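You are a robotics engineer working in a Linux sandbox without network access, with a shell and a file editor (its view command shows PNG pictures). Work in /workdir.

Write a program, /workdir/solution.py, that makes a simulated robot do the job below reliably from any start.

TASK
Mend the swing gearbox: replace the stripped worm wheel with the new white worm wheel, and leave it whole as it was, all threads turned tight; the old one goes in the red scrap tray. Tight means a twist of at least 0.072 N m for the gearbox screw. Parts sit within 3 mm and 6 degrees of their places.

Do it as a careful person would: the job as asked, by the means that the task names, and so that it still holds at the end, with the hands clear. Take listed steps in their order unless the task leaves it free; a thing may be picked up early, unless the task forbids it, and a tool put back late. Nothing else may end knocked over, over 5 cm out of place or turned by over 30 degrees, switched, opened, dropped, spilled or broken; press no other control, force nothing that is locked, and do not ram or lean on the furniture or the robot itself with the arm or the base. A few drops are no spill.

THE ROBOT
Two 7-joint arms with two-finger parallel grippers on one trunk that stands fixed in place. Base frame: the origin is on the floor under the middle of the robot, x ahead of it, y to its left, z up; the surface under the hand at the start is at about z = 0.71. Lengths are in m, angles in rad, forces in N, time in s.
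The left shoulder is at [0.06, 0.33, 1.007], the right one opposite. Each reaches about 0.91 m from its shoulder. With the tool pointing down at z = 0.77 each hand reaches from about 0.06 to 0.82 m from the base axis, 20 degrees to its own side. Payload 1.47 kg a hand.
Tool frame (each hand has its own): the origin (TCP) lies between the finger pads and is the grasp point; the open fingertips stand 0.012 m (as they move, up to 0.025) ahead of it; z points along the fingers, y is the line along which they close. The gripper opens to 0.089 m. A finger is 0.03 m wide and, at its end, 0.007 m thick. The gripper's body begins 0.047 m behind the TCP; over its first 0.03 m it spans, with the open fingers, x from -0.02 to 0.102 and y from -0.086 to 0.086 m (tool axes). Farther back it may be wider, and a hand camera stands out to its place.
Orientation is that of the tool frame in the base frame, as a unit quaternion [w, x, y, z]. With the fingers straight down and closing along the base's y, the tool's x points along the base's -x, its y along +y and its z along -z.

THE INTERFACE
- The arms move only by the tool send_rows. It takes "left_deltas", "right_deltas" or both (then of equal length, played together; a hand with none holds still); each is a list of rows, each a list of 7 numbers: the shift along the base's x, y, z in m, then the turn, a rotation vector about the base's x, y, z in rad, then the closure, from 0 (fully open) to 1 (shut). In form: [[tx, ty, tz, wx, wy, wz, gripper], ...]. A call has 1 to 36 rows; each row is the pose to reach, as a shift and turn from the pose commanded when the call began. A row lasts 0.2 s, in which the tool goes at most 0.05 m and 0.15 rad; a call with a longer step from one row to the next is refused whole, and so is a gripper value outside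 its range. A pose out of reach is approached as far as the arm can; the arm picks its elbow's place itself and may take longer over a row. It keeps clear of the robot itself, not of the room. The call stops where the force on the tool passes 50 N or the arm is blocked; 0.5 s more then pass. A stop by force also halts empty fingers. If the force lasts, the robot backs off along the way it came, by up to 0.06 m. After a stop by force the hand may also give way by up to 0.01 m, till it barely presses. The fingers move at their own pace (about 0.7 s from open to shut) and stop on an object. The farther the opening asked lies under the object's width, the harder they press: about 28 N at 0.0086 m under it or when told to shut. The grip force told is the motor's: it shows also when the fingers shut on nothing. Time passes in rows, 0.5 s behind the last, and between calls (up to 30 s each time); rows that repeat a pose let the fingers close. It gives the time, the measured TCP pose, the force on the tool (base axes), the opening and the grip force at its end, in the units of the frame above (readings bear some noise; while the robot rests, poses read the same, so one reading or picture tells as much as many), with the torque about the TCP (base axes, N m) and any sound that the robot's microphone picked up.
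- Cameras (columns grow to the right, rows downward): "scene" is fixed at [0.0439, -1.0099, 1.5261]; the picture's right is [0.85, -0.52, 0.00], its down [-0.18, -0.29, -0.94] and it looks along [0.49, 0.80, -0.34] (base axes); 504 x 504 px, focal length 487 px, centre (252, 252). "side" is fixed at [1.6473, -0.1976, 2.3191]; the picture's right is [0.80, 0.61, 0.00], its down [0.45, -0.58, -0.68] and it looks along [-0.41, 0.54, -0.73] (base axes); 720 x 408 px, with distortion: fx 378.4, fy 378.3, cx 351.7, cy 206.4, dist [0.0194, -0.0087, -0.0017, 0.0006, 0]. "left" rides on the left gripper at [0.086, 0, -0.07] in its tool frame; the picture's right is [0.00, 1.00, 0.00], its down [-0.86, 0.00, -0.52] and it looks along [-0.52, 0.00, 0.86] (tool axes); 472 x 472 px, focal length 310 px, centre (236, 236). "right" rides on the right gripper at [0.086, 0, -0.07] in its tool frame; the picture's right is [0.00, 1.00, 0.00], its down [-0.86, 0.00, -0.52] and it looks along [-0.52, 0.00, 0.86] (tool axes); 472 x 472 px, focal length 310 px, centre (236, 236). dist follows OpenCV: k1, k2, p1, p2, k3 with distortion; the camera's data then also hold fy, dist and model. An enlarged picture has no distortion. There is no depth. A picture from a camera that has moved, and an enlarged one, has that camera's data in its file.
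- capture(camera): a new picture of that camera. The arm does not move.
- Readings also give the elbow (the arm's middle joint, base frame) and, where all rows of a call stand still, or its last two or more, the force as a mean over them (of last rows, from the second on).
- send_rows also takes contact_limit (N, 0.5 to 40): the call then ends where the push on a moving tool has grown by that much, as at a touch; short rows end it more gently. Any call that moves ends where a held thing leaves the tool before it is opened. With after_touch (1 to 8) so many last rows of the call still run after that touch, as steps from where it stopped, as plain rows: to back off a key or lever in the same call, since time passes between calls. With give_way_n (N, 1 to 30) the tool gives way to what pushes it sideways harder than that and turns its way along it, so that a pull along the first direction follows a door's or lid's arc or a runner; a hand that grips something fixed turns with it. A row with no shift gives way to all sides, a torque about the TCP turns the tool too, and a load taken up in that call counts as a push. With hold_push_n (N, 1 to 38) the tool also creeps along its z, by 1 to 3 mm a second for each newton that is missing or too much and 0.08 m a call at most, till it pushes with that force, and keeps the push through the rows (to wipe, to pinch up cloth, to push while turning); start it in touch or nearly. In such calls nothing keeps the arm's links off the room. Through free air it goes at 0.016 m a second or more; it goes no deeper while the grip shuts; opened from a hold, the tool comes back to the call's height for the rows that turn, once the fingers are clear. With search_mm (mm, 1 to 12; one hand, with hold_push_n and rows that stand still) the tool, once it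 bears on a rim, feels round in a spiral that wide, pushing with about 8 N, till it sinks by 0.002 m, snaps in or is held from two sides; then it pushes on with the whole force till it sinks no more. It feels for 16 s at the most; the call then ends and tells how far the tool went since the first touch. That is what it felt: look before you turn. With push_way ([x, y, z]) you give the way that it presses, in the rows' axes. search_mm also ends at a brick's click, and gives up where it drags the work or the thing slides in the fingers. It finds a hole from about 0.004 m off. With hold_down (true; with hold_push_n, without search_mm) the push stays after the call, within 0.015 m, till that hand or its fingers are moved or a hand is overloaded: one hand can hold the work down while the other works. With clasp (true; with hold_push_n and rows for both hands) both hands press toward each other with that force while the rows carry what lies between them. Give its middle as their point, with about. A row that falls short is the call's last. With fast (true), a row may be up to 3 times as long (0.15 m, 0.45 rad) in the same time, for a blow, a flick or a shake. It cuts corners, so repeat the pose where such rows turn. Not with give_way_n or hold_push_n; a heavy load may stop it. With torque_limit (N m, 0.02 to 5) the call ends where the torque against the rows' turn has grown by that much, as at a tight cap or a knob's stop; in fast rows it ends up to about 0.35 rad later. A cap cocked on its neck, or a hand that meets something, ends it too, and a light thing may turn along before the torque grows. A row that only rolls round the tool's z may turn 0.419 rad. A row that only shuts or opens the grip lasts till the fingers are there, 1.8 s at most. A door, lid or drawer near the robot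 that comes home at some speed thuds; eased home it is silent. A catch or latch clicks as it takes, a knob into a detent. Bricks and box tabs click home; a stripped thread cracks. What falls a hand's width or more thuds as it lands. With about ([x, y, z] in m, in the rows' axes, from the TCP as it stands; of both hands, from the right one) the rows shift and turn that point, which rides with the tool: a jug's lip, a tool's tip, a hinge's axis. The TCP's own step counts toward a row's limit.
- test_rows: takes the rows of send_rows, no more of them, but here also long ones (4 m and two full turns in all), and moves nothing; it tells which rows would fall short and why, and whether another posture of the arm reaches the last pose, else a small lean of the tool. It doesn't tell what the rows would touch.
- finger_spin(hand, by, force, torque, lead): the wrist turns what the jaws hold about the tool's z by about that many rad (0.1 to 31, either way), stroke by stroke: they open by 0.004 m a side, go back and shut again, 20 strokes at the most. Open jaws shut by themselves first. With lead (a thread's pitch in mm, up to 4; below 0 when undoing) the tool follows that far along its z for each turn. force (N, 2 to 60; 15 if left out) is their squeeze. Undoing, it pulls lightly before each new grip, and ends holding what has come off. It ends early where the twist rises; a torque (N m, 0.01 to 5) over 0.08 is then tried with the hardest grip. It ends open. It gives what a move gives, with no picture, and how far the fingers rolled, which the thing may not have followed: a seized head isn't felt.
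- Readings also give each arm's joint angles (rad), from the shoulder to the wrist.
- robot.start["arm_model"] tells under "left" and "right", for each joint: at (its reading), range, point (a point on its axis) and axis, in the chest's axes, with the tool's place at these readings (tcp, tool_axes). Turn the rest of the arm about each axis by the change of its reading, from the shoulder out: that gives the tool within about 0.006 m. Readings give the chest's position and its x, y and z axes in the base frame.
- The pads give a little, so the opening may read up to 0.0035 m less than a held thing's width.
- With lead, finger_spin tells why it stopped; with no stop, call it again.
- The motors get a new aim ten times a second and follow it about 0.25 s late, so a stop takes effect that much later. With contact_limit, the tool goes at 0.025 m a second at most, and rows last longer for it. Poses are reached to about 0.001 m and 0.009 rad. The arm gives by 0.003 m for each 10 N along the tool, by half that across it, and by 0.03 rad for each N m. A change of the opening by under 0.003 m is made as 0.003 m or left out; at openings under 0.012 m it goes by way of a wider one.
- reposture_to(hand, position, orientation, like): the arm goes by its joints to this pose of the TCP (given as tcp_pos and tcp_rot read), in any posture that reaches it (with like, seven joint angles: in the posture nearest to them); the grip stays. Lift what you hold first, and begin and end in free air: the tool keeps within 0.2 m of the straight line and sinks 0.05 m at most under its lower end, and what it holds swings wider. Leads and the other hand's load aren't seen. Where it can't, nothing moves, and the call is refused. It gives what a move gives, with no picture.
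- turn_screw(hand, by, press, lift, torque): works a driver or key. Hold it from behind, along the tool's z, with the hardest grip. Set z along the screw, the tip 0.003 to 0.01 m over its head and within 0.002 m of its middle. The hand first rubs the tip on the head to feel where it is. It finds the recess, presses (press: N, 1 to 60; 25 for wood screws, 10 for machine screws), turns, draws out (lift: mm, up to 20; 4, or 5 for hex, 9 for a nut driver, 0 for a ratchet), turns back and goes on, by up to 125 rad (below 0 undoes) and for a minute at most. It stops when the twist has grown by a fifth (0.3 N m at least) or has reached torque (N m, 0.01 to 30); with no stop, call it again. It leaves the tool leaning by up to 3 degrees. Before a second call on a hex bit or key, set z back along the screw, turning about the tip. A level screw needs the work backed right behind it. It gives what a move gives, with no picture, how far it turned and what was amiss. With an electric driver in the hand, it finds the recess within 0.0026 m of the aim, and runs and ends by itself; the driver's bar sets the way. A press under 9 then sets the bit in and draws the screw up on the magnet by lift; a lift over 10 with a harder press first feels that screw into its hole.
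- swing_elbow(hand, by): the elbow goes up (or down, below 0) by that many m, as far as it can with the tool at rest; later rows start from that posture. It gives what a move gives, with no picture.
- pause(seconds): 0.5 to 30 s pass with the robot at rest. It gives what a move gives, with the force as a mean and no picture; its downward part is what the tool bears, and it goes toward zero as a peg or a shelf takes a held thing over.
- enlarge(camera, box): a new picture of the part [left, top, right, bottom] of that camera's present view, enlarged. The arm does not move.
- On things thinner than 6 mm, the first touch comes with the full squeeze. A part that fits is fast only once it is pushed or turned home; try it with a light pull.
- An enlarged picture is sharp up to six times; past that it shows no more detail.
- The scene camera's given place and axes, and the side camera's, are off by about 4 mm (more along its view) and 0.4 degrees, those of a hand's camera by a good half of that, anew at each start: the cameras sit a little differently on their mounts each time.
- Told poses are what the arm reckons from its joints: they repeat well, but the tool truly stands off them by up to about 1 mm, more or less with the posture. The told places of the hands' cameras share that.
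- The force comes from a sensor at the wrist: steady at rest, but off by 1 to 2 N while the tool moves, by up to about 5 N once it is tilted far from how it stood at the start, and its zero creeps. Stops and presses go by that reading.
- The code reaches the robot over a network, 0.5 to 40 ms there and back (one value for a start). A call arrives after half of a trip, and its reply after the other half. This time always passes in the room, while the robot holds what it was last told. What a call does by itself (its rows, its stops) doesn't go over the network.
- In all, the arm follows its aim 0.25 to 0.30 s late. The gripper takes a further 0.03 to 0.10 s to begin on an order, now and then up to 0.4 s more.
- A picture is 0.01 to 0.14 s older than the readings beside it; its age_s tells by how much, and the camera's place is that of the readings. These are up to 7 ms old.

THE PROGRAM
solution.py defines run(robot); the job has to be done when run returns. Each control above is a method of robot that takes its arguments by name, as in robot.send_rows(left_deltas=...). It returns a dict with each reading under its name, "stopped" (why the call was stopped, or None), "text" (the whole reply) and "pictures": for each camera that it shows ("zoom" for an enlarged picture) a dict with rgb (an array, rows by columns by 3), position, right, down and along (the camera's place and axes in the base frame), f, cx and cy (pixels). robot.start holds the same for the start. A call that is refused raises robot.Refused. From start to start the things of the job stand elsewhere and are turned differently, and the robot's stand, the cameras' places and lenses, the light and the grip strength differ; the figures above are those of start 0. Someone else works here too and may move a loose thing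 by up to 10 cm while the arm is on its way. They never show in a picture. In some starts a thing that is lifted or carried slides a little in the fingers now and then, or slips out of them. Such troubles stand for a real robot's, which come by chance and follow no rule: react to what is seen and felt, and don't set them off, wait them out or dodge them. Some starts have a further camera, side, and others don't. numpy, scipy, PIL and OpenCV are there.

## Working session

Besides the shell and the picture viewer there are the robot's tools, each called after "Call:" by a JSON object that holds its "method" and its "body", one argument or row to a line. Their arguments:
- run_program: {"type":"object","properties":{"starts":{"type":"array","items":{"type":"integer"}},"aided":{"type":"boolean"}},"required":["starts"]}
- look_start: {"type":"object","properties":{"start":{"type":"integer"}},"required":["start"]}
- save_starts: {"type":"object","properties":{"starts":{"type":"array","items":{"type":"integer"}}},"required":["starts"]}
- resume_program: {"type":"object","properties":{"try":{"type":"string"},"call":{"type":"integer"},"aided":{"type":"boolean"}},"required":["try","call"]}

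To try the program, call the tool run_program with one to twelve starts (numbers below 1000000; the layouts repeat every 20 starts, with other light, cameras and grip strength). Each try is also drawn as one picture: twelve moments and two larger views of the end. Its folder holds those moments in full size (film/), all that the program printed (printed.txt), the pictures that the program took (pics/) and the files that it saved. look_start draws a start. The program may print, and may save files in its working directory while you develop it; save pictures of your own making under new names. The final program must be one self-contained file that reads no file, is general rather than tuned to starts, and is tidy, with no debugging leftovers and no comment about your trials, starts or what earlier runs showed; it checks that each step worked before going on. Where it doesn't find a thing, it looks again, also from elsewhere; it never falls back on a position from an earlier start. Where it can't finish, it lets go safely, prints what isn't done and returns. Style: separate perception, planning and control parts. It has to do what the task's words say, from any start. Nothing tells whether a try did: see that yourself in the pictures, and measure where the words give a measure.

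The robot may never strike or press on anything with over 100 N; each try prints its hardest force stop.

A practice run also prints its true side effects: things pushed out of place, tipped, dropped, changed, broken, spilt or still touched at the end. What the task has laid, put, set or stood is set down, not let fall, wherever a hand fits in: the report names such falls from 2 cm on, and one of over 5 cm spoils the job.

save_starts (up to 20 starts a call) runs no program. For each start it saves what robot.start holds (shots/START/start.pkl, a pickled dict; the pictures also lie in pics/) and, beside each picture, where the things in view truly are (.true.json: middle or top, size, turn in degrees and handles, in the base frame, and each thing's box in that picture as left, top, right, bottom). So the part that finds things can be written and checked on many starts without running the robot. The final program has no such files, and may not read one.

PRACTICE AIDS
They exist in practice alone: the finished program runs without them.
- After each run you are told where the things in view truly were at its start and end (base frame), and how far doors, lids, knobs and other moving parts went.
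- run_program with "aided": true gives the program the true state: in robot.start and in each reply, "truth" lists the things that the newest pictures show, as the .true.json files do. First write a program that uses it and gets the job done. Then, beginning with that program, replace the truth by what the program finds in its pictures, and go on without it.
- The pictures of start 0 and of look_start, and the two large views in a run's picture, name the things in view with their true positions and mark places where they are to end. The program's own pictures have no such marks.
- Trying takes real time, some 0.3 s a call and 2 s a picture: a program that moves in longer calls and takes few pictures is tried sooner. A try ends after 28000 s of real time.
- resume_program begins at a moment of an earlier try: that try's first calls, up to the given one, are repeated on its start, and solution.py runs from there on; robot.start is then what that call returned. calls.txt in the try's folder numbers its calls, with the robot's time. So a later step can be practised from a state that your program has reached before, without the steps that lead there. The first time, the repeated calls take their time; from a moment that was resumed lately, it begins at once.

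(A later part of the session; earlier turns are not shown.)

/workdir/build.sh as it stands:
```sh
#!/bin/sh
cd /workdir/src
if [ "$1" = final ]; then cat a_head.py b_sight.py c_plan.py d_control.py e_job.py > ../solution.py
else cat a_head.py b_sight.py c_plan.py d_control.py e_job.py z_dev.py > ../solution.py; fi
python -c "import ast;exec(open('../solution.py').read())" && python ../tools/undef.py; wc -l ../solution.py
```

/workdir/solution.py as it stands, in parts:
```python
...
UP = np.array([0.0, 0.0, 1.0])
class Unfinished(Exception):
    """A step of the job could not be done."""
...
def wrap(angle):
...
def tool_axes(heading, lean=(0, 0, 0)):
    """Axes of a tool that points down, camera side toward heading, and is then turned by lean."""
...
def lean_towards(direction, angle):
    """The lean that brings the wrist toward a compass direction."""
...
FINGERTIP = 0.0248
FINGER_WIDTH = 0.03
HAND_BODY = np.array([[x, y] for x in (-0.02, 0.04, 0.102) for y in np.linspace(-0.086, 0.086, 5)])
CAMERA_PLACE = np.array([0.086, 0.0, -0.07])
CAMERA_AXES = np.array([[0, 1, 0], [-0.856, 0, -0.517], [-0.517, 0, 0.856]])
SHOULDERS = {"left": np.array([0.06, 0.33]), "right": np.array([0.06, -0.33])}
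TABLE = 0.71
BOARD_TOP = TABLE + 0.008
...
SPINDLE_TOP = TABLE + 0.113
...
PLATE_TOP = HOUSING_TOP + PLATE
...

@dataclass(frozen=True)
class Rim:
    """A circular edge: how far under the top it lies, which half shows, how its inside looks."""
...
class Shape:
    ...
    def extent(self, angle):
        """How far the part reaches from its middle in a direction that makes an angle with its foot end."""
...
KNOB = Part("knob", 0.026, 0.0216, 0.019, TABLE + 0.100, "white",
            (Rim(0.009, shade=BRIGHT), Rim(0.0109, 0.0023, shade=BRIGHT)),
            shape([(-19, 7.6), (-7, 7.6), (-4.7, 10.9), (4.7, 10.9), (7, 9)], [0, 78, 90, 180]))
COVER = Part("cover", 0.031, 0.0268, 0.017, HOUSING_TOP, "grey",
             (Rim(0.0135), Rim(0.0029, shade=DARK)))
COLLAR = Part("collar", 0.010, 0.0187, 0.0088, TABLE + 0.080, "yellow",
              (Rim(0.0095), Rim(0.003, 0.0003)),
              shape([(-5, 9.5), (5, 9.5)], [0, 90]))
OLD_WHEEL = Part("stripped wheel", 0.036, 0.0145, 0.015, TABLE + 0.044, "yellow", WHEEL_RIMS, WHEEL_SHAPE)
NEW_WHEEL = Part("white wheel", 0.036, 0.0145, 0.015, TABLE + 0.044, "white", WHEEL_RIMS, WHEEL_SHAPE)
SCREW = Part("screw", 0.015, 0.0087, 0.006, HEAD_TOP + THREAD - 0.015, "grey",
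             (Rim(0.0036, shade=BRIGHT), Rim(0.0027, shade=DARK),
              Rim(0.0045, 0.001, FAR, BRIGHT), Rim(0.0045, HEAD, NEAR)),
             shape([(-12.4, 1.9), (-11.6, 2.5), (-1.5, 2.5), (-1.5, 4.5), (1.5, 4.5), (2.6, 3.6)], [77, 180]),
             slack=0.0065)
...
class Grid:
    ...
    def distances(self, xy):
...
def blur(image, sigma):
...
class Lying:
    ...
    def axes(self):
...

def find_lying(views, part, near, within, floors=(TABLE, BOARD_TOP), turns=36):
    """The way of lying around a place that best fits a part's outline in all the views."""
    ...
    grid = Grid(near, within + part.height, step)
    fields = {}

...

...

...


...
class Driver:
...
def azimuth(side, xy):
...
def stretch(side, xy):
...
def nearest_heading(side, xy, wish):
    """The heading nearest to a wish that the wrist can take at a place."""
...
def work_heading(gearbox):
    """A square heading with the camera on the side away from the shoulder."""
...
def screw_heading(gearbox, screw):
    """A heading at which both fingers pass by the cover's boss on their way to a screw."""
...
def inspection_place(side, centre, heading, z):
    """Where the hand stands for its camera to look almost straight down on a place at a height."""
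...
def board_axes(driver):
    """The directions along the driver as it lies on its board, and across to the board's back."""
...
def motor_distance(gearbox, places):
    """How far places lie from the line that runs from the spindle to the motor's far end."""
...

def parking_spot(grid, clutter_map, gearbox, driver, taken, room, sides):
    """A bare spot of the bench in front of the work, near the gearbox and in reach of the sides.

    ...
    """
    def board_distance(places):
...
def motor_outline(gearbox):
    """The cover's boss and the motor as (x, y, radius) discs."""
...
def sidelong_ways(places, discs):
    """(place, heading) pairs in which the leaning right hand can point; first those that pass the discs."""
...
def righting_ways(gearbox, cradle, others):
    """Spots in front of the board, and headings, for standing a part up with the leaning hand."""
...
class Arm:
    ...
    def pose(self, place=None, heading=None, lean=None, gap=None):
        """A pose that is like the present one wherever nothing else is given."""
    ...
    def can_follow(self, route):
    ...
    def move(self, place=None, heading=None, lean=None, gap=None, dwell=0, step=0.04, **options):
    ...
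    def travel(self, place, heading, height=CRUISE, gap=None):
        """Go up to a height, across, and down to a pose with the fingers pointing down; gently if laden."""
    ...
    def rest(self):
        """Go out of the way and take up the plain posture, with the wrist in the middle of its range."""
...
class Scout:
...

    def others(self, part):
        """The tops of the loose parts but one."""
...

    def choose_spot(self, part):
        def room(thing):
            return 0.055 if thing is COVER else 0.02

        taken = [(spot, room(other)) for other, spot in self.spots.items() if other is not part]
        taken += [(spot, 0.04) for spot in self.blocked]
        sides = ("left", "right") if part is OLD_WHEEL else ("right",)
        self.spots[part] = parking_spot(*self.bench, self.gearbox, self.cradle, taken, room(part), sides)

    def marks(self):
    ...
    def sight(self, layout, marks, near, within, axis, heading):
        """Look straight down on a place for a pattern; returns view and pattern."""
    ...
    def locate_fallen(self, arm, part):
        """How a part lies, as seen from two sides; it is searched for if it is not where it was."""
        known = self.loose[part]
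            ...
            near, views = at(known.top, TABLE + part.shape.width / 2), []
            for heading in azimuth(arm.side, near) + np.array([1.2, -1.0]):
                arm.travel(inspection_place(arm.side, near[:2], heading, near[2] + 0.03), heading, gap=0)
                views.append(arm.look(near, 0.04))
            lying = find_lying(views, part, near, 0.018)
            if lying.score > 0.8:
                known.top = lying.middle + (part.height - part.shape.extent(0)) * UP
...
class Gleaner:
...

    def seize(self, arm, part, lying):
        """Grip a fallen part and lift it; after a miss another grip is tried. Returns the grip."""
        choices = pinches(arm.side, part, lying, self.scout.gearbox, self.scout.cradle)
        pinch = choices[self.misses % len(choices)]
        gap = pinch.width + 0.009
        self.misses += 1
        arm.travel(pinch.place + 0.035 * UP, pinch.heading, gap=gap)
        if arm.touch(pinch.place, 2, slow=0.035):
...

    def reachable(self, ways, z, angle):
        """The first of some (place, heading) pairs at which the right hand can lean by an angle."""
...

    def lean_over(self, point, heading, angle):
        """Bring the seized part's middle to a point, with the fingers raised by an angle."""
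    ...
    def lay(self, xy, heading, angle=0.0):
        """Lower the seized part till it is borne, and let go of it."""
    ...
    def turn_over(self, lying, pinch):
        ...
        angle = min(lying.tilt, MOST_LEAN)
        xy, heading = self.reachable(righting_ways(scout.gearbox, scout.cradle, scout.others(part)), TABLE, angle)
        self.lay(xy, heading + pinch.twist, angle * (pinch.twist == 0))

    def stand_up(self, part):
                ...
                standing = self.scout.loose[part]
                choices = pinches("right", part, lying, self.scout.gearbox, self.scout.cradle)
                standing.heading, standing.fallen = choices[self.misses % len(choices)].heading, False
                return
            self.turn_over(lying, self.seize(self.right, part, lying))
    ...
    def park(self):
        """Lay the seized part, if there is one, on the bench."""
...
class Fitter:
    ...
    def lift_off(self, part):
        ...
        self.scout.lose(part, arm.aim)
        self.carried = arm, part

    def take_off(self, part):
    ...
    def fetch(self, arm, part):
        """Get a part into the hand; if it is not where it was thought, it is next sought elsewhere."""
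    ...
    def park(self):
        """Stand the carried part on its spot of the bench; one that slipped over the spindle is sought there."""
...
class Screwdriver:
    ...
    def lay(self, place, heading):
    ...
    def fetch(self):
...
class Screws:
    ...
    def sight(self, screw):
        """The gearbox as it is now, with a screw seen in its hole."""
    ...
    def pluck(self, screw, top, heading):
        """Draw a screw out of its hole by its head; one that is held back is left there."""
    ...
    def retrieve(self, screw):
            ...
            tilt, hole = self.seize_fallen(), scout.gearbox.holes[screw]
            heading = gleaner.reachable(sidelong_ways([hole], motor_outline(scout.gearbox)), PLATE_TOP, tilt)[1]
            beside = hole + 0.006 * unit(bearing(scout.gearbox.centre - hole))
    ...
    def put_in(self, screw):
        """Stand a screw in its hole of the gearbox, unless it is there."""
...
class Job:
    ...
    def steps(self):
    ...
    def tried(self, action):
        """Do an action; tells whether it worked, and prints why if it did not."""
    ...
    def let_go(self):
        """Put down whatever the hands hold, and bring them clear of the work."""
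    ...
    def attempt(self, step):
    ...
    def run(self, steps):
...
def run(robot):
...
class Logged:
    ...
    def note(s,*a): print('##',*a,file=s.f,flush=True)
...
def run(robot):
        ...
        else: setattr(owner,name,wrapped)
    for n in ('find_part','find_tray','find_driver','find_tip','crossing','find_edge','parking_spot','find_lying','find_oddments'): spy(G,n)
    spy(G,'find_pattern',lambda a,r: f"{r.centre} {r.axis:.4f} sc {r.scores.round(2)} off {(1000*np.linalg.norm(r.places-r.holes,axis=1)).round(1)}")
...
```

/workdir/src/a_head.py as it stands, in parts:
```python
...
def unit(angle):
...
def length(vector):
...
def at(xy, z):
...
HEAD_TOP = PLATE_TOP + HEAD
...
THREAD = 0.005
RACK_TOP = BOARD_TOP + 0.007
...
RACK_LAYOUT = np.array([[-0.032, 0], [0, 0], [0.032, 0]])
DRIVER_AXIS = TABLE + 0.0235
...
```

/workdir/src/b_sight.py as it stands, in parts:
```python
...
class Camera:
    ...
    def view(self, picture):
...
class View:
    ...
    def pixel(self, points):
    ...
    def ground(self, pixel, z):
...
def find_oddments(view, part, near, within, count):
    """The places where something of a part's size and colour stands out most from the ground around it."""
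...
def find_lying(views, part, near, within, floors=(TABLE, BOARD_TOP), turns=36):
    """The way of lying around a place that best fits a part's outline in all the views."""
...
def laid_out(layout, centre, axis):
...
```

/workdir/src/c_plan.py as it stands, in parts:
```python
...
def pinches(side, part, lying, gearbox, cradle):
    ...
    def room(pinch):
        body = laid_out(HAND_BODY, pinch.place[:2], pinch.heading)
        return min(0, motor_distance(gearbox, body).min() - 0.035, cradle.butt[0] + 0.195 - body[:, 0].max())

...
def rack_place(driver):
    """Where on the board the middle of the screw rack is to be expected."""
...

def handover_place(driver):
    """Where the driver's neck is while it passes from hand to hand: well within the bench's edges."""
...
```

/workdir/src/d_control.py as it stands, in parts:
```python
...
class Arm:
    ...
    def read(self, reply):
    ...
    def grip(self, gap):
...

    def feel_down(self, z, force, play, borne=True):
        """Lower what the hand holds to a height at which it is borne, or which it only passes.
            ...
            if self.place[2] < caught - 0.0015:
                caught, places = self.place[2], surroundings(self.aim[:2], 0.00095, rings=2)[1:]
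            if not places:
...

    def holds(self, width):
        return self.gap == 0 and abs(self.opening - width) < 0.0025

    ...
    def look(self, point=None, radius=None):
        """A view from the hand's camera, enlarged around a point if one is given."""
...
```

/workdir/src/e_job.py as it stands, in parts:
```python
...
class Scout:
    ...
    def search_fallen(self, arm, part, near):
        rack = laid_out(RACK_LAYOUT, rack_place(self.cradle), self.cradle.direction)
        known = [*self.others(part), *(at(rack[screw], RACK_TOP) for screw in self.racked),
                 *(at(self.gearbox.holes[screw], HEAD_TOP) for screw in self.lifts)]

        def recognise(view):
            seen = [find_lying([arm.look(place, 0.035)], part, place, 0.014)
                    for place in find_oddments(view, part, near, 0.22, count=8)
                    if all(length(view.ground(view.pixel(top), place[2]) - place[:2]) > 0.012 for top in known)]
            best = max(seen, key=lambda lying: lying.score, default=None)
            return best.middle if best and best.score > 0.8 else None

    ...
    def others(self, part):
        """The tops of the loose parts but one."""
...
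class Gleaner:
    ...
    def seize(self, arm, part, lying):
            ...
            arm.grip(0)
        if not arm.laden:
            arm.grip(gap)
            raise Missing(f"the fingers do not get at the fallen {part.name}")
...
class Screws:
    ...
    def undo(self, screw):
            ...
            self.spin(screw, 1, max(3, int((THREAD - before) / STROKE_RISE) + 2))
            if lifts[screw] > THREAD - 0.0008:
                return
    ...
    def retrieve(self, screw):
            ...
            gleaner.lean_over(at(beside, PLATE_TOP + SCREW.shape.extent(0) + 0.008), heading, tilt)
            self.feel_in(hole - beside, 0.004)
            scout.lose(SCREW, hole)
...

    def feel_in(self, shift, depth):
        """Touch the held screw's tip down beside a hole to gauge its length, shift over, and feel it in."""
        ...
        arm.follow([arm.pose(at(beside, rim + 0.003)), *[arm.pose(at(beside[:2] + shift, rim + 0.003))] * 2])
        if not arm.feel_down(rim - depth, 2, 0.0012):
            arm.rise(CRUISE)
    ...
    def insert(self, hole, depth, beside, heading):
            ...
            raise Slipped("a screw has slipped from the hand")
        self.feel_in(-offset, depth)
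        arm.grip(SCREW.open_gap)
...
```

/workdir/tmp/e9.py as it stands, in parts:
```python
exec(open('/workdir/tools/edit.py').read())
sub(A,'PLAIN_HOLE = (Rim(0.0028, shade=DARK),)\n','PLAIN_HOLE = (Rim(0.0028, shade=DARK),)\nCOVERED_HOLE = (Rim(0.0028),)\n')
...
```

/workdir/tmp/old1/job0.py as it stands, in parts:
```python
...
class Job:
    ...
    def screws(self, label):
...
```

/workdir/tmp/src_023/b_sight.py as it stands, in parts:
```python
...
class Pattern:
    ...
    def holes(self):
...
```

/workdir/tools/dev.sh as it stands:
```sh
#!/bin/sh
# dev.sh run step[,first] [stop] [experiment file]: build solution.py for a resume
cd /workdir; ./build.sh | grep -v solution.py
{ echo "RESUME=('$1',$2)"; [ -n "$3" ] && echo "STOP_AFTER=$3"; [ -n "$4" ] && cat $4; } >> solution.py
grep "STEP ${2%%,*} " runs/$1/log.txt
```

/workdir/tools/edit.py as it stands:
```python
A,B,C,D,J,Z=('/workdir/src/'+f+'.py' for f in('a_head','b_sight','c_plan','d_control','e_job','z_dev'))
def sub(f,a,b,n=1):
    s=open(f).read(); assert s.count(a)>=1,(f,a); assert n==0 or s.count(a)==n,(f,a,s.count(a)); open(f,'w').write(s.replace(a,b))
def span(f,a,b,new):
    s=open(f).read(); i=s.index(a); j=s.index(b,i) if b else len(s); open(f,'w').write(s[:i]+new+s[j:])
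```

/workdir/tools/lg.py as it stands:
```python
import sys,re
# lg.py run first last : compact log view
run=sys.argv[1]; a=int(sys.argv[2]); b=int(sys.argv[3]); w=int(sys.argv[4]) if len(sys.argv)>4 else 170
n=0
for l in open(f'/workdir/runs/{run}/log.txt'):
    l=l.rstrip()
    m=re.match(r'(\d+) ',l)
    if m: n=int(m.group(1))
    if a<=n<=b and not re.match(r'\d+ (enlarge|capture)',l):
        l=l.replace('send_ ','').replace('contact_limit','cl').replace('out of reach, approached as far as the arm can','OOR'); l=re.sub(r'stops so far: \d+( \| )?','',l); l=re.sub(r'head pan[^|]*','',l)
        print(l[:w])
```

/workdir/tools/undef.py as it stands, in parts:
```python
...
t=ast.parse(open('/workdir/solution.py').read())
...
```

```bash
cd /workdir && cat > tmp/e10.py <<'E'
exec(open('/workdir/tools/edit.py').read())
sub(J,'if lifts[screw] > THREAD - 0.0008:','if lifts[screw] > THREAD - 0.0015:')
sub(D,'def feel_down(self, z, force, play, borne=True):','def feel_down(self, z, force, play, borne=True, rings=2):')
sub(D,'0.00095, rings=2)[1:]','0.00095, rings)[1:]')
sub(J,'def feel_in(self, shift, depth):','def feel_in(self, shift, depth, rings):')
sub(J,'arm.feel_down(rim - depth, 2, 0.0012)','arm.feel_down(rim - depth, 2, 0.0012, rings=rings)')
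sub(J,'self.feel_in(hole - beside, 0.004)','self.feel_in(hole - beside, 0.004, rings=4)')
sub(J,'self.feel_in(-offset, depth)','self.feel_in(-offset, depth, rings=2)')
sub(J,'''        rack = laid_out(RACK_LAYOUT, rack_place(self.cradle), self.cradle.direction)
        known = [*self.others(part), *(at(rack[screw], RACK_TOP) for screw in self.racked),
                 *(at(self.gearbox.holes[screw], HEAD_TOP) for screw in self.lifts)]

        def recognise(view):
            seen = [find_lying([arm.look(place, 0.035)], part, place, 0.014)
                    for place in find_oddments(view, part, near, 0.22, count=8)
                    if all(length(view.ground(view.pixel(top), place[2]) - place[:2]) > 0.012 for top in known)]
            best = max(seen, key=lambda lying: lying.score, default=None)
''','''        """Search the bench for a part that may lie any way, passing over the things that are known."""
        rack = laid_out(RACK_LAYOUT, rack_place(self.cradle), self.cradle.direction)
        known = [*self.others(part), *(at(rack[screw], RACK_TOP) for screw in self.racked),
                 *(at(hole, HEAD_TOP) for hole in self.gearbox.holes),
                 *(at(self.driver.butt + along * unit(self.driver.direction), DRIVER_AXIS)
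                   for along in np.arange(0.01, 0.2, 0.01))]

        def is_new(view, place):
            apart = min(length(view.ground(view.pixel(top), place[2]) - place[:2]) for top in known)
            return apart > 0.01 and place[0] < easel(self.cradle) - 0.02

        def recognise(view):
            places = [place for place in find_oddments(view, part, near, 0.22, count=20) if is_new(view, place)]
            seen = [find_lying([arm.look(place, 0.035)], part, place, 0.014) for place in places[:6]]
            best = max(seen, key=lambda lying: lying.score, default=None)
''')
sub(C,'cradle.butt[0] + 0.195 - body','easel(cradle) - body')
sub(C,'''def handover_place(driver):''','''def easel(driver):
    """How far ahead the leaflet's easel begins, behind the board."""
    return driver.butt[0] + 0.195


def handover_place(driver):''')
sub(J,'''        if not arm.laden:
            arm.grip(gap)''','''        if not arm.laden or not -0.0025 - 0.15 * pinch.width * abs(np.sin(pinch.twist)) < arm.opening - pinch.width < 0.0025:
            arm.grip(gap)''')
sub(J,'''        if not arm.laden or not -0.0025 - 0.15 * pinch.width * abs(np.sin(pinch.twist)) < arm.opening - pinch.width < 0.0025:''','''        if not arm.holds(pinch.width, play=0.0025 + 0.2 * pinch.width * abs(np.sin(pinch.twist))):''')
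sub(D,'''    def holds(self, width):
        return self.gap == 0 and abs(self.opening - width) < 0.0025''','''    def holds(self, width, play=0.0025):
        return self.laden and abs(self.opening - width) < play''')
E
python tmp/e10.py && sh tools/dev.sh 030_start143 99,8 8
```

```text
undefined [] unused ['persistent_id', 'persistent_load']
## STEP 99 after call 229
```

Call:
{"method": "resume_program", "body": {
  "try": "030_start143",
  "call": 229,
  "aided": true
}}

```text
start 143: the program ran to its end; ended at 718 s after 116 calls; force stops 0; side effects: none; picture: runs/036_start143/film.png
truly, at the start (base frame, m): pedestal fan motor middle [0.458, -0.098, 0.766], turned -83.0 degrees; white worm wheel middle [0.616, -0.312, 0.736], turned 158.0 degrees; black gearbox cover middle [0.464, -0.148, 0.788], turned -83.0 degrees; gearbox screw middle [0.43, -0.122, 0.773], turned -83.0 degrees; gearbox screw middle [0.437, -0.181, 0.773], turned -83.0 degrees; gearbox screw middle [0.499, -0.174, 0.773], turned -83.0 degrees; cream pull knob middle [0.464, -0.148, 0.823], turned -83.0 degrees; gear scrap top [0.612, 0.05, 0.714], turned -91.0 degrees; blue screwdriver middle [0.564, -0.341, 0.733], turned -90.0 degrees; gear board middle [0.612, -0.342, 0.721], turned -90.0 degrees; red scrap tray middle [0.612, 0.05, 0.722], turned -91.0 degrees; gearbox leaflet middle [0.806, -0.098, 0.844], turned -90.0 degrees
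truly, at the end (base frame, m): pedestal fan motor middle [0.458, -0.099, 0.766], turned -84.0 degrees; white worm wheel middle [0.472, -0.423, 0.728], turned 142.0 degrees; brass clutch collar middle [0.599, -0.126, 0.715], turned -84.0 degrees; black gearbox cover middle [0.451, -0.315, 0.725], turned -85.0 degrees; cream pull knob middle [0.358, -0.375, 0.723], turned -83.0 degrees; stripped worm wheel middle [0.61, 0.047, 0.732], turned 114.0 degrees; gear scrap top [0.612, 0.05, 0.714], turned -91.0 degrees; blue screwdriver middle [0.564, -0.341, 0.733], turned -90.0 degrees; gear board middle [0.612, -0.342, 0.721], turned -90.0 degrees; wire spool middle [0.45, 0.794, 0.785], turned -90.0 degrees
call 278 scrap>locate_fallen>search_fallen>search>recognise[stripped wheel]: the stripped wheel is not to be seen from close by
call 296 scrap>remove>fetch>pick_up>stand_up>seize>rise[stripped wheel]: there is no room to turn a fallen part over
The gearbox is mended.
calls 345 cpu 20
```

```bash
cd /workdir && python tools/lg.py 036_start143 236 345 220 | grep -v "^>>" | grep -v " repos \|n=1$" | sed 's/Lying(middle=//; s/tilt=(\(.....\)[0-9]*)/\1/; s/direction=(\(.....\)[0-9]*)/\1/; s/score=\(....\)[0-9]*/\1/' | cut -c1-190 | head -150
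```

```text
## STEP 8 after call 237
241 557 l 0.5099 0.1501 1.0298 h-2.836 F 0.4 -0.2 -0.2 Tz 0.03 o 0.0 J 0.6 0.0 -2.46 n=16
## truth gearbox leaflet [0.806, -0.098, 0.844] -90.0 0
## find_tray [0.6086 0.0476]
243 561 l 0.3165 -0.2482 0.8926 h0.118 F 0.4 -0.5 -0.3 Tz 0.02 o 0.0 J 1.2 0.0 1.27 n=18
245 564 l 0.3884 -0.2011 0.8922 h-2.083 F 0.4 0.0 -0.3 Tz 0.02 o 0.0 J 0.7 -0.2 -0.93 n=10
## truth stripped worm wheel [0.418, -0.249, 0.728] -78.0 33
## find_lying ([ 0.3808, -0.2383, 0.7219]), 0.575, 1.681, 0.17)
247 567 l 0.3241 -0.2427 1.0302 h3.142 F 0.5 -0.2 -0.3 Tz 0.02 o 0.0 J 0.8 -0.3 -1.84 n=8
## find_oddments [([ 0.412 , -0.2502, 0.724 ]), ([ 0.272 , -0.3162, 0.724 ]), ([ 0.472 , -0.1912, 0.724 ]), ([ 0.459 , -0.0802, 0.724 ]), ([ 0.537 , -0.2892, 0.724 ]), ([ 0.277 , -0.1432, 0.
## find_lying ([ 0.4092, -0.2495, 0.7219]), 0.575, -0.03, 1.40)
## find_lying ([ 0.2664, -0.3274, 0.7332]), 1.884, 1.570, 0.40)
## find_lying ([ 0.4811, -0.1884, 0.7299]), 0.575, 6.182, 0.66)
## find_lying ([ 0.4653, -0.0725, 0.7299]), 0.575, 0.037, 0.57)
## find_lying ([ 0.5244, -0.2864, 0.7332]), 1.884, 5.061, 0.35)
## find_lying ([ 0.2875, -0.1362, 0.7219]), 0.575, 1.819, 0.33)
255 574 l 0.3617 -0.2574 0.8914 h0.170 F 0.5 0.0 -0.6 Tz 0.01 o 0.0 J 1.1 -0.0 1.29 n=13
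257 577 l 0.4314 -0.206 0.8931 h-2.029 F 0.2 0.0 0.2 Tz 0.02 o 0.0 J 0.7 -0.3 -0.91 n=10
## find_lying ([ 0.4183, -0.2474, 0.7299]), 0.575, -0.03, 0.76)
259 580 l 0.366 -0.2451 1.0297 h3.142 F 0.1 0.0 -0.1 Tz 0.03 o 0.0 J 0.8 -0.4 -1.9 n=8
## find_oddments [([ 0.4112, -0.2495, 0.724 ]), ([ 0.6032, -0.2945, 0.724 ]), ([ 0.5362, -0.2385, 0.724 ]), ([ 0.4652, -0.1915, 0.724 ]), ([ 0.4582, -0.0795, 0.724 ]), ([ 0.5312, -0.4325, 0.
## find_lying ([ 0.4091, -0.2495, 0.7219]), 0.575, direction=(0.0), 1.41)
## find_lying ([ 0.6039, -0.2931, 0.7252]), 1.884, 5.135, 0.57)
## find_lying ([ 0.5299, -0.2434, 0.7252]), 1.884, 0.312, 0.62)
## find_lying ([ 0.4701, -0.1894, 0.7219]), 0.575, direction=(0.0), 0.61)
## find_lying ([ 0.4666, -0.0683, 0.7299]), 0.575, -0.11, 0.67)
## find_lying ([ 0.5256, -0.4311, 0.7299]), 0.575, 0.798, 0.56)
267 588 l 0.3616 -0.2576 0.8915 h0.168 F 0.3 -0.1 -0.2 Tz 0.02 o 0.0 J 1.0 -0.1 1.3 n=14
269 591 l 0.4297 -0.2061 0.8926 h-2.029 F 0.1 0.0 -0.5 Tz 0.01 o 0.0 J 0.7 -0.3 -0.89 n=10
## find_lying ([ 0.4182, -0.2467, 0.7299]), 0.575, -0.03, 0.78)
271 594 l 0.3663 -0.245 1.0304 h3.142 F 0.2 -0.4 -0.3 Tz 0.02 o 0.0 J 0.8 -0.5 -1.89 n=8
## find_oddments [([ 0.4111, -0.2505, 0.724 ]), ([ 0.6031, -0.2965, 0.724 ]), ([ 0.5351, -0.2395, 0.724 ]), ([ 0.4681, -0.1905, 0.724 ]), ([ 0.4581, -0.0805, 0.724 ]), ([ 0.5901, -0.1305, 0.
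## find_lying ([ 0.409 , -0.2491, 0.7219]), 0.575, -0.03, 1.43)
## find_lying ([ 0.6045, -0.2944, 0.7252]), 1.884, 5.061, 0.58)
## find_lying ([ 0.5302, -0.2437, 0.7252]), 1.884, 0.312, 0.61)
## find_lying ([ 0.4716, -0.1891, 0.7219]), 0.575, -0.03, 0.61)
## find_lying ([ 0.4665, -0.0693, 0.7299]), 0.575, -0.03, 0.64)
## find_lying ([ 0.5255, -0.4311, 0.7299]), 0.575, 0.798, 0.55)
## TROUBLE the stripped wheel is not to be seen from close by
## truth screws [0.657, -0.424, 0.726] 0
281 600 l 0.3666 -0.2448 1.0302 h-3.140 F 0.1 -0.2 -0.2 Tz 0.02 o 0.0 J 0.8 -0.5 -1.89 n=3
282 601 r 0.3298 -0.4197 0.9999 h-0.323 F 0.6 -0.7 0.3 Tz -0.01 o 0.0308 J -0.3 -0.0 0.01 n=3
284 606 l 0.3307 0.449 0.9995 h-1.087 F 0.2 -0.5 -0.5 Tz 0.02 o 0.0 J -0.4 -0.0 -1.48 n=18
289 615 r 0.4025 -0.2967 0.8912 h1.431 F 0.4 -0.6 0.0 Tz -0.01 o 0.0 J 0.3 -0.1 -1.28 n=10
## truth wire spool [0.45, 0.794, 0.785] -90.0 0
291 617 r 0.374 -0.2155 0.8911 h-0.771 F 0.9 -0.7 0.1 Tz -0.01 o 0.0 J 0.0 0.1 1.0 n=10
## find_lying ([ 0.4132, -0.2484, 0.7219]), 0.575, -0.03, 1.34)
293 621 r 0.4174 -0.2484 0.7751 h-1.609 F 1.4 -0.5 0.3 Tz -0.01 o 0.0439 J -0.2 -0.1 1.88 n=9
294 626 r 0.4162 -0.2485 0.7401 h-1.608 F 0.5 -0.9 0.0 Tz -0.01 o 0.0439 J -0.2 -0.2 1.99 n=24 cl=2
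295 628 r 0.4162 -0.2486 0.7401 h-1.608 F 0.5 -0.8 0.2 Tz 0.0 o 0.0292 J -0.2 -0.2 1.99 n=3
296 630 r 0.4158 -0.2487 0.7701 h-1.608 F 0.2 -0.6 0.0 Tz -0.02 o 0.0292 J -0.2 -0.1 1.89 n=3
## TROUBLE there is no room to turn a fallen part over
## truth stripped worm wheel [0.417, -0.248, 0.759] -81.0 11
299 631 l 0.3301 0.4498 1.0001 h0.415 F 0.1 -0.7 -0.3 Tz 0.02 o 0.0 J -0.4 -0.0 0.0 n=3
300 632 r 0.4159 -0.2483 0.7699 h-1.608 F 0.5 -0.5 0.1 Tz -0.01 o 0.0292 J -0.2 -0.1 1.89 n=3
301 638 r 0.365 -0.2423 0.788 h1.684 F 0.6 -0.7 0.3 Tz -0.01 o 0.0292 J 0.3 0.0 -1.41 n=25
303 640 r 0.3648 -0.243 0.7681 h1.691 F 0.3 -0.7 0.7 Tz -0.01 o 0.0292 J 0.3 0.0 -1.41 n=3
304 644 r 0.3649 -0.2426 0.7401 h1.690 F 0.5 -0.7 0.6 Tz -0.01 o 0.0292 J 0.2 -0.0 -1.4 n=29 cl=2 stopped in row 22 (right hand): touch
305 646 r 0.3649 -0.2426 0.7401 h1.690 F 0.4 -0.6 0.5 Tz -0.01 o 0.038 J 0.2 -0.0 -1.4 n=3
306 647 r 0.3644 -0.2429 0.775 h1.691 F 0.6 -0.7 0.6 Tz -0.01 o 0.038 J 0.2 0.0 -1.41 n=4
307 649 r 0.3644 -0.2425 0.9092 h1.681 F 0.4 -0.5 0.7 Tz -0.02 o 0.038 J 0.3 0.0 -1.41 n=4
312 654 r 0.3304 -0.4207 0.9992 h1.184 F 0.6 -0.3 -0.1 Tz -0.01 o 0.038 J -0.1 -0.1 -1.37 n=6
317 662 l 0.5094 0.1498 1.0298 h-2.828 F 0.2 -0.3 -0.2 Tz 0.01 o 0.0 J 0.6 0.0 -2.45 n=16
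## truth stripped worm wheel [0.367, -0.245, 0.728] 108.0 0
## find_tray [0.6092 0.0473]
319 667 l 0.3197 -0.2478 0.8918 h0.124 F 0.1 -0.6 -0.3 Tz 0.02 o 0.0 J 1.2 0.0 1.27 n=18
321 669 l 0.3915 -0.2 0.8925 h-2.076 F 0.2 -0.5 -0.2 Tz 0.0 o 0.0 J 0.7 -0.2 -0.93 n=10
## find_lying ([ 0.367 , -0.2487, 0.7195]), tilt=(0.0), 0.111, 0.84)
323 673 l 0.3737 -0.2481 0.7728 h-3.029 F 0.1 -0.5 -0.8 Tz 0.01 o 0.0368 J 0.8 -0.4 -1.73 n=9
324 678 l 0.3747 -0.2477 0.7382 h-3.029 F 0.3 -0.3 0.1 Tz 0.02 o 0.0368 J 0.8 -0.5 -1.72 n=24 cl=2
325 680 l 0.3746 -0.2477 0.7383 h-3.029 F 0.3 -0.4 0.2 Tz 0.01 o 0.0283 J 0.8 -0.5 -1.71 n=3
326 681 l 0.3745 -0.248 0.7687 h-3.029 F 0.4 -0.3 -0.3 Tz 0.01 o 0.0283 J 0.8 -0.5 -1.72 n=4
327 689 l 0.6166 0.0489 0.7887 h-2.929 F 0.1 -0.6 -0.2 Tz 0.01 o 0.0283 J 0.2 -0.3 -2.27 n=35
329 691 l 0.6169 0.0491 0.7683 h-2.927 F 0.4 -0.2 -0.3 Tz 0.02 o 0.0283 J 0.2 -0.3 -2.26 n=3
330 696 l 0.6171 0.049 0.7425 h-2.927 F 0.0 -0.3 0.3 Tz 0.01 o 0.0283 J 0.2 -0.4 -2.25 n=29 cl=2 stopped in row 21 (left hand): touch
331 697 l 0.6171 0.049 0.7425 h-2.927 F 0.2 0.0 -0.1 Tz 0.01 o 0.0375 J 0.2 -0.4 -2.25 n=3
332 698 l 0.6162 0.0492 0.7775 h-2.927 F 0.4 -0.5 -0.7 Tz 0.01 o 0.0375 J 0.2 -0.3 -2.26 n=4
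333 700 l 0.6163 0.0489 0.9092 h-2.927 F 0.1 0.0 -0.6 Tz 0.02 o 0.0375 J 0.2 -0.3 -2.31 n=4
334 703 l 0.5741 0.0152 0.8925 h0.728 F 0.4 -0.5 -0.2 Tz 0.01 o 0.0 J 0.7 0.1 1.23 n=13
## truth stripped worm wheel [0.61, 0.047, 0.732] 114.0 0
336 706 l 0.6047 0.0954 0.8924 h-1.475 F 0.0 -0.5 -0.1 Tz 0.01 o 0.0 J 0.3 -0.1 -1.02 n=10
## find_lying ([0.6113, 0.0438, 0.7195]), tilt=(0.0), -0.11, 0.82)
338 709 l 0.5685 0.0469 1.0307 h-2.955 F 0.2 -0.5 -0.3 Tz 0.01 o 0.0 J 0.2 -0.2 -2.35 n=9
## find_tray [0.6087 0.049 ]
341 714 l 0.3293 0.4499 1.0001 h-1.077 F 0.7 0.2 -0.1 Tz 0.02 o 0.0 J -0.4 -0.0 -1.48 n=14
```

```bash
cd /workdir && cat > tmp/e11.py <<'E'
exec(open('/workdir/tools/edit.py').read())
span(A,'HAND_BODY = ','CAMERA_PLACE','''HAND_BOXES = np.array([[[-0.015, -0.02, -0.01], [0.015, 0.02, FINGERTIP]],
                       [[-0.015, -0.04, -0.047], [0.015, 0.04, -0.01]],
                       [[-0.02, -0.086, -0.077], [0.102, 0.086, -0.047]],
                       [[-0.045, -0.086, -0.3], [0.102, 0.086, -0.077]]])
''')
span(C,'def parking_spot(','@dataclass\nclass HoldDown','''def board_distance(driver, places):
    offset = (places - driver.butt) @ board_axes(driver).T - [0.105, 0.048]
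    return np.linalg.norm((np.abs(offset) - [0.115, 0.08]).clip(0), axis=-1)


def floors_at(xy, gearbox, cradle):
    """The heights on which a thing can lie at a place: the bench, and the board or the motor's foot."""
    raised = board_distance(cradle, xy) < 0.02 or motor_distance(gearbox, xy) < 0.08
    return (TABLE, BOARD_TOP) if raised else (TABLE,)


def free_spots(grid, clutter_map, gearbox, driver, taken, room, sides):
    """Bare spots of the bench in front of the work and in reach of the sides, those near the gearbox first.

    taken lists (place, room) for the spots that are in use.
    """
    size = 2 * int((room + 0.025) / grid.step) + 1
    cost = grid.distances(gearbox.centre) + 2 * cv2.blur(np.float32(clutter_map), (size, size))
    ahead = grid.places[..., 0] - driver.butt[0]
    allowed = (ahead > -0.22) & (ahead < 0.04) & (grid.places[..., 0] > 0.22)
    allowed &= (motor_distance(gearbox, grid.places) > 0.135) & (board_distance(driver, grid.places) > room + 0.015)
    allowed &= motor_distance(gearbox, grid.places + 0.1 * unit(work_heading(gearbox))) > 0.07
    for side in sides:
        forward, distance = grid.places[..., 0] - SHOULDERS[side][0], stretch(side, grid.places)
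        allowed &= (distance > 0.3) & (distance < 0.66) & (forward > 0.45 * distance)
    for place, other_room in taken:
        allowed &= grid.distances(place) > room + other_room + 0.035
    if not allowed.any():
        raise Unfinished("there is no room on the bench to put a part down")
    return grid.places[allowed][np.argsort(cost[allowed])]


def obstacles(gearbox, cradle, tops):
    """The gearbox, the motor, the screwdriver, the easel and the parts with these tops, as (x, y, z, radius)."""
    balls = [[*gearbox.centre, z, radius] for z, radius in ((TABLE + 0.025, 0.04), (TABLE + 0.08, 0.014), (SPINDLE_TOP, 0.012))]
    balls += [[*(gearbox.centre + along * unit(gearbox.axis)), TABLE + 0.055, 0.045] for along in (0.09, 0.12)]
    balls += [[*(cradle.butt + along * unit(cradle.direction)), DRIVER_AXIS, 0.017] for along in (0.02, 0.08)]
    balls += [[easel(cradle) + 0.1, gearbox.centre[1] + aside, TABLE + 0.08, 0.1] for aside in np.arange(-0.1, 0.3, 0.05)]
    return np.array(balls + [[*(top - 0.015 * UP), 0.02] for top in tops])


def hand_room(place, heading, lean, balls):
    """How widely the hand in a pose keeps clear of some balls."""
    centres = ((balls[:, :3] - place) @ tool_axes(heading, lean))[:, None]
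    outside = np.maximum(HAND_BOXES[:, 0] - centres, centres - HAND_BOXES[:, 1]).clip(0)
    return np.min(np.linalg.norm(outside, axis=2) - balls[:, 3:])


@dataclass
class Pinch:
    """A grip from above on a fallen part; twist is the heading's angle from where the part's top points."""
    place: np.ndarray
    heading: float
    width: float
    twist: float


def pinches(side, part, lying, balls):
    """The grips that the wrist can take on a fallen part; first those that keep clear of some balls.

    Without twist the part's foot end juts from the fingers' edge, and leaning the hand stands it up.
    """
    shape, found = part.shape, []
    jut = (FINGER_WIDTH - shape.thickness) / 2 - 0.0025
    z = lying.middle[2] + FINGERTIP - min(0.006, shape.extent(lying.tilt) - 0.0005)
    for twist in (0, np.pi, np.pi / 2, -np.pi / 2):
        heading = nearest_heading(side, lying.middle, lying.direction + twist)
        across = unit(heading + np.pi / 2)
        angle = np.arccos(lying.axes[:2, 2] @ across)
        before, beyond = shape.extent(angle), shape.extent(np.pi - angle)
        place = lying.middle[:2] + jut * np.cos(twist) * unit(heading) + (beyond - before) / 2 * across
        if abs(wrap(heading - lying.direction - twist)) < 0.15:
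            found.append(Pinch(at(place, z), heading, before + beyond, twist if 0 < lying.tilt < 3 else 0))
    return sorted(found, key=lambda pinch: -min(0, hand_room(pinch.place, pinch.heading, np.zeros(3), balls)))


def leaning(point, held, heading, angle):
    """The pose that brings a held point (tool axes) to a place, with the fingers raised toward the heading."""
    lean = lean_towards(heading + np.pi, angle)
    return point - tool_axes(heading, lean) @ held, heading, lean


def leaning_ways(points, held, angle, balls):
    """(point, heading) pairs at which the right hand has room to lean by an angle."""
    for point in points:
        for heading in azimuth("right", point) + np.array([1.3, 0.9, 1.7, 0.5, 2.1, 0, -0.5, -1.0]):
            if all(hand_room(*leaning(point + rise * UP, held, heading, lean), balls) > 0.004
                   for rise, lean in ((0, angle), (0.03, angle / 2), (0.03, 0))):
                yield point, heading


''')
sub(B,'def find_lying(views, part, near, within, floors=(TABLE, BOARD_TOP), turns=36):','def find_lying(views, part, near, within, floors, turns=36):')
sub(J,'''    def choose_spot(self, part):
        def room(thing):
            return 0.055 if thing is COVER else 0.02

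        taken = [(spot, room(other)) for other, spot in self.spots.items() if other is not part]
        taken += [(spot, 0.04) for spot in self.blocked]
        sides = ("left", "right") if part is OLD_WHEEL else ("right",)
        self.spots[part] = parking_spot(*self.bench, self.gearbox, self.cradle, taken, room(part), sides)
''','''    def spots_for(self, part, places, sides=("right",)):
        """The free spots for a part, if the other parts are at some places."""
        def room(thing):
            return 0.055 if thing is COVER else 0.02

        taken = [(place, room(other)) for other, place in places.items() if other is not part]
        taken += [(spot, 0.04) for spot in self.blocked]
        return free_spots(*self.bench, self.gearbox, self.cradle, taken, room(part), sides)

    def choose_spot(self, part):
        self.spots[part] = self.spots_for(part, self.spots, ("left", "right") if part is OLD_WHEEL else ("right",))[0]
''')
sub(J,'''            seen = [find_lying([arm.look(place, 0.035)], part, place, 0.014) for place in places[:6]]
            best = max(seen, key=lambda lying: lying.score, default=None)
            return best.middle if best and best.score > 0.8 else None
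''','''            seen = [self.make_out([arm.look(place, 0.035)], part, place) for place in places[:6]]
            best = max(filter(None, seen), key=lambda lying: lying.score, default=None)
            return best and best.middle
''')
sub(J,'''    def others(self, part):''','''    def make_out(self, views, part, near):
        """How a part lies around a place, or None."""
        lying = find_lying(views, part, near, 0.016, floors_at(near[:2], self.gearbox, self.cradle))
        return lying if lying.score > 0.75 else None

    def obstacles(self, part):
        return obstacles(self.gearbox, self.cradle, self.others(part))

    def others(self, part):''')
sub(J,'''        """How a part lies, as seen from two sides; it is searched for if it is not where it was."""''','''        """How a part lies; it is searched for if it is not where it was.

        Only the right camera is calibrated well enough for its views from two sides to be joined.
        """''')
sub(J,'np.array([1.2, -1.0]):\n                arm.travel(inspection_place(arm.side','np.array([-1.0, 1.2] if arm is self.right else [-1.0]):\n                arm.travel(inspection_place(arm.side')
sub(J,'''            lying = find_lying(views, part, near, 0.018)
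            if lying.score > 0.8:''','''            lying = self.make_out(views, part, near)
            if lying:''')
sub(J,'''        choices = pinches(arm.side, part, lying, self.scout.gearbox, self.scout.cradle)
        pinch = choices[self.misses % len(choices)]
        gap = pinch.width + 0.009
        self.misses += 1
''','''        pinch = self.next_pinch(arm, part, lying)
        gap = pinch.width + (0.009 if part is SCREW else 0.013)
''')
sub(J,'''    def seize(self, arm, part, lying):
        """Grip a fallen part and lift it; after a miss another grip is tried. Returns the grip."""''','''    def next_pinch(self, arm, part, lying):
        """The best grip on a part, or the next best for each time that the fingers have missed."""
        choices = pinches(arm.side, part, lying, self.scout.obstacles(part))
        self.misses += 1
        return choices[(self.misses - 1) % len(choices)]

    def seize(self, arm, part, lying):
        """Grip a fallen part and lift it; returns the grip."""''')
span(J,'    def reachable(self, ways','    def lean_over','''    def lean_way(self, points, angle):
        """The first of some points, and a heading, at which the right hand can lean with the seized part."""
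        arm = self.right
        for point, heading in leaning_ways(points, self.middle, angle, self.scout.obstacles(self.carried[1])):
            if arm.can_follow([arm.pose(*leaning(point + rise * UP, self.middle, heading, share * angle))
                               for rise, share in ((0.1, 0), (0.05, 0.5), (0.05, 1), (0, 1))]):
                return point[:2], heading
        raise Unfinished("there is no room to turn a fallen part over")

''')
sub(J,'''        xy, heading = self.reachable(righting_ways(scout.gearbox, scout.cradle, scout.others(part)), TABLE, angle)
''','''        spots = scout.spots_for(part, {other: standing.top[:2] for other, standing in scout.loose.items()})
        xy, heading = self.lean_way([at(spot, TABLE + 0.01) for spot in spots[::25]], angle)
''')
sub(J,'''                choices = pinches("right", part, lying, self.scout.gearbox, self.scout.cradle)
                standing.heading, standing.fallen = choices[self.misses % len(choices)].heading, False
''','''                standing.heading, standing.fallen = self.next_pinch(self.right, part, lying).heading, False
''')
sub(J,'gleaner.reachable(sidelong_ways([hole], motor_outline(scout.gearbox)), PLATE_TOP, tilt)[1]','gleaner.lean_way([at(hole, PLATE_TOP + 0.008)], tilt)[1]')
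sub(J,'''        self.carried = arm, part
        arm.rise(arm.aim[2] + 0.025''','''        self.carried, self.gleaner.misses = (arm, part), 0
        arm.rise(arm.aim[2] + 0.025''')
sub(Z,"'parking_spot',","")
E
python tmp/e11.py && ./build.sh && cat > tmp/x6.py <<'E'
NAMES={'knob':'cream pull knob','cover':'black gearbox cover','collar':'brass clutch collar','stripped wheel':'stripped worm wheel','white wheel':'white worm wheel','screw':'gearbox screw'}
def tip_over(job,robot,part,angle,turnby):
    """Test helper: lay a part down on its side with the leaning hand, then pretend it slipped nearby."""
    arm,scout,gl=job.right,job.scout,job.gleaner
    job.fitter.fetch(arm,part); job.fitter.carried=None; gl.carried=(arm,part)
    gl.middle=np.array([0,0,arm.hang-part.shape.extent(0)])
    spots=scout.spots_for(part,{o:s.top[:2] for o,s in scout.loose.items()})
    xy,heading=gl.lean_way([at(s,TABLE+0.01) for s in spots[::25]],angle)
    gl.lay(xy,heading,angle); scout.lose(part,xy+[0.03,0.03]); arm.rest()
def experiment(job,robot):
    job.run(job.steps()[:9])
    for part in (NEW_WHEEL,KNOB,COLLAR):
        if job.tried(lambda: tip_over(job,robot,part,np.radians(75),0)):
            robot.note('TIPPED',part.name)
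            ok=job.attempt(lambda: (job.fitter.fetch(job.right,part),job.fitter.park()))
            print(part.name,'recovered' if ok else 'LOST',robot.n,[(t['centre'],t['tilt']) for t in robot.truth if t['name']==NAMES[part.name]])
        else: job.let_go()
    job.run(job.steps()[9:15])
    for k in (0,2):
        def lose():
            g=job.screws.sight(k); job.screws.pluck(k,at(g.holes[k],HEAD_TOP+THREAD),screw_heading(g,k))
            xy=job.scout.spots[COLLAR if k else COVER]
            job.right.travel(at(xy,TABLE+0.05),azimuth('right',xy)+k); job.right.move(job.right.aim+[0.004,0,0],gap=0.03); job.screws.lose(k,xy)
        job.tried(lose); job.let_go()
        ok=job.attempt(lambda: job.screws.put_in(k)); print('screw',k,ok,robot.n)
    job.run(job.steps()[15:])
    return True
E
./build.sh && cat tmp/x6.py >> solution.py
```

```text
undefined [] unused ['persistent_id', 'persistent_load']
2251 ../solution.py
undefined [] unused ['persistent_id', 'persistent_load']
2251 ../solution.py
```

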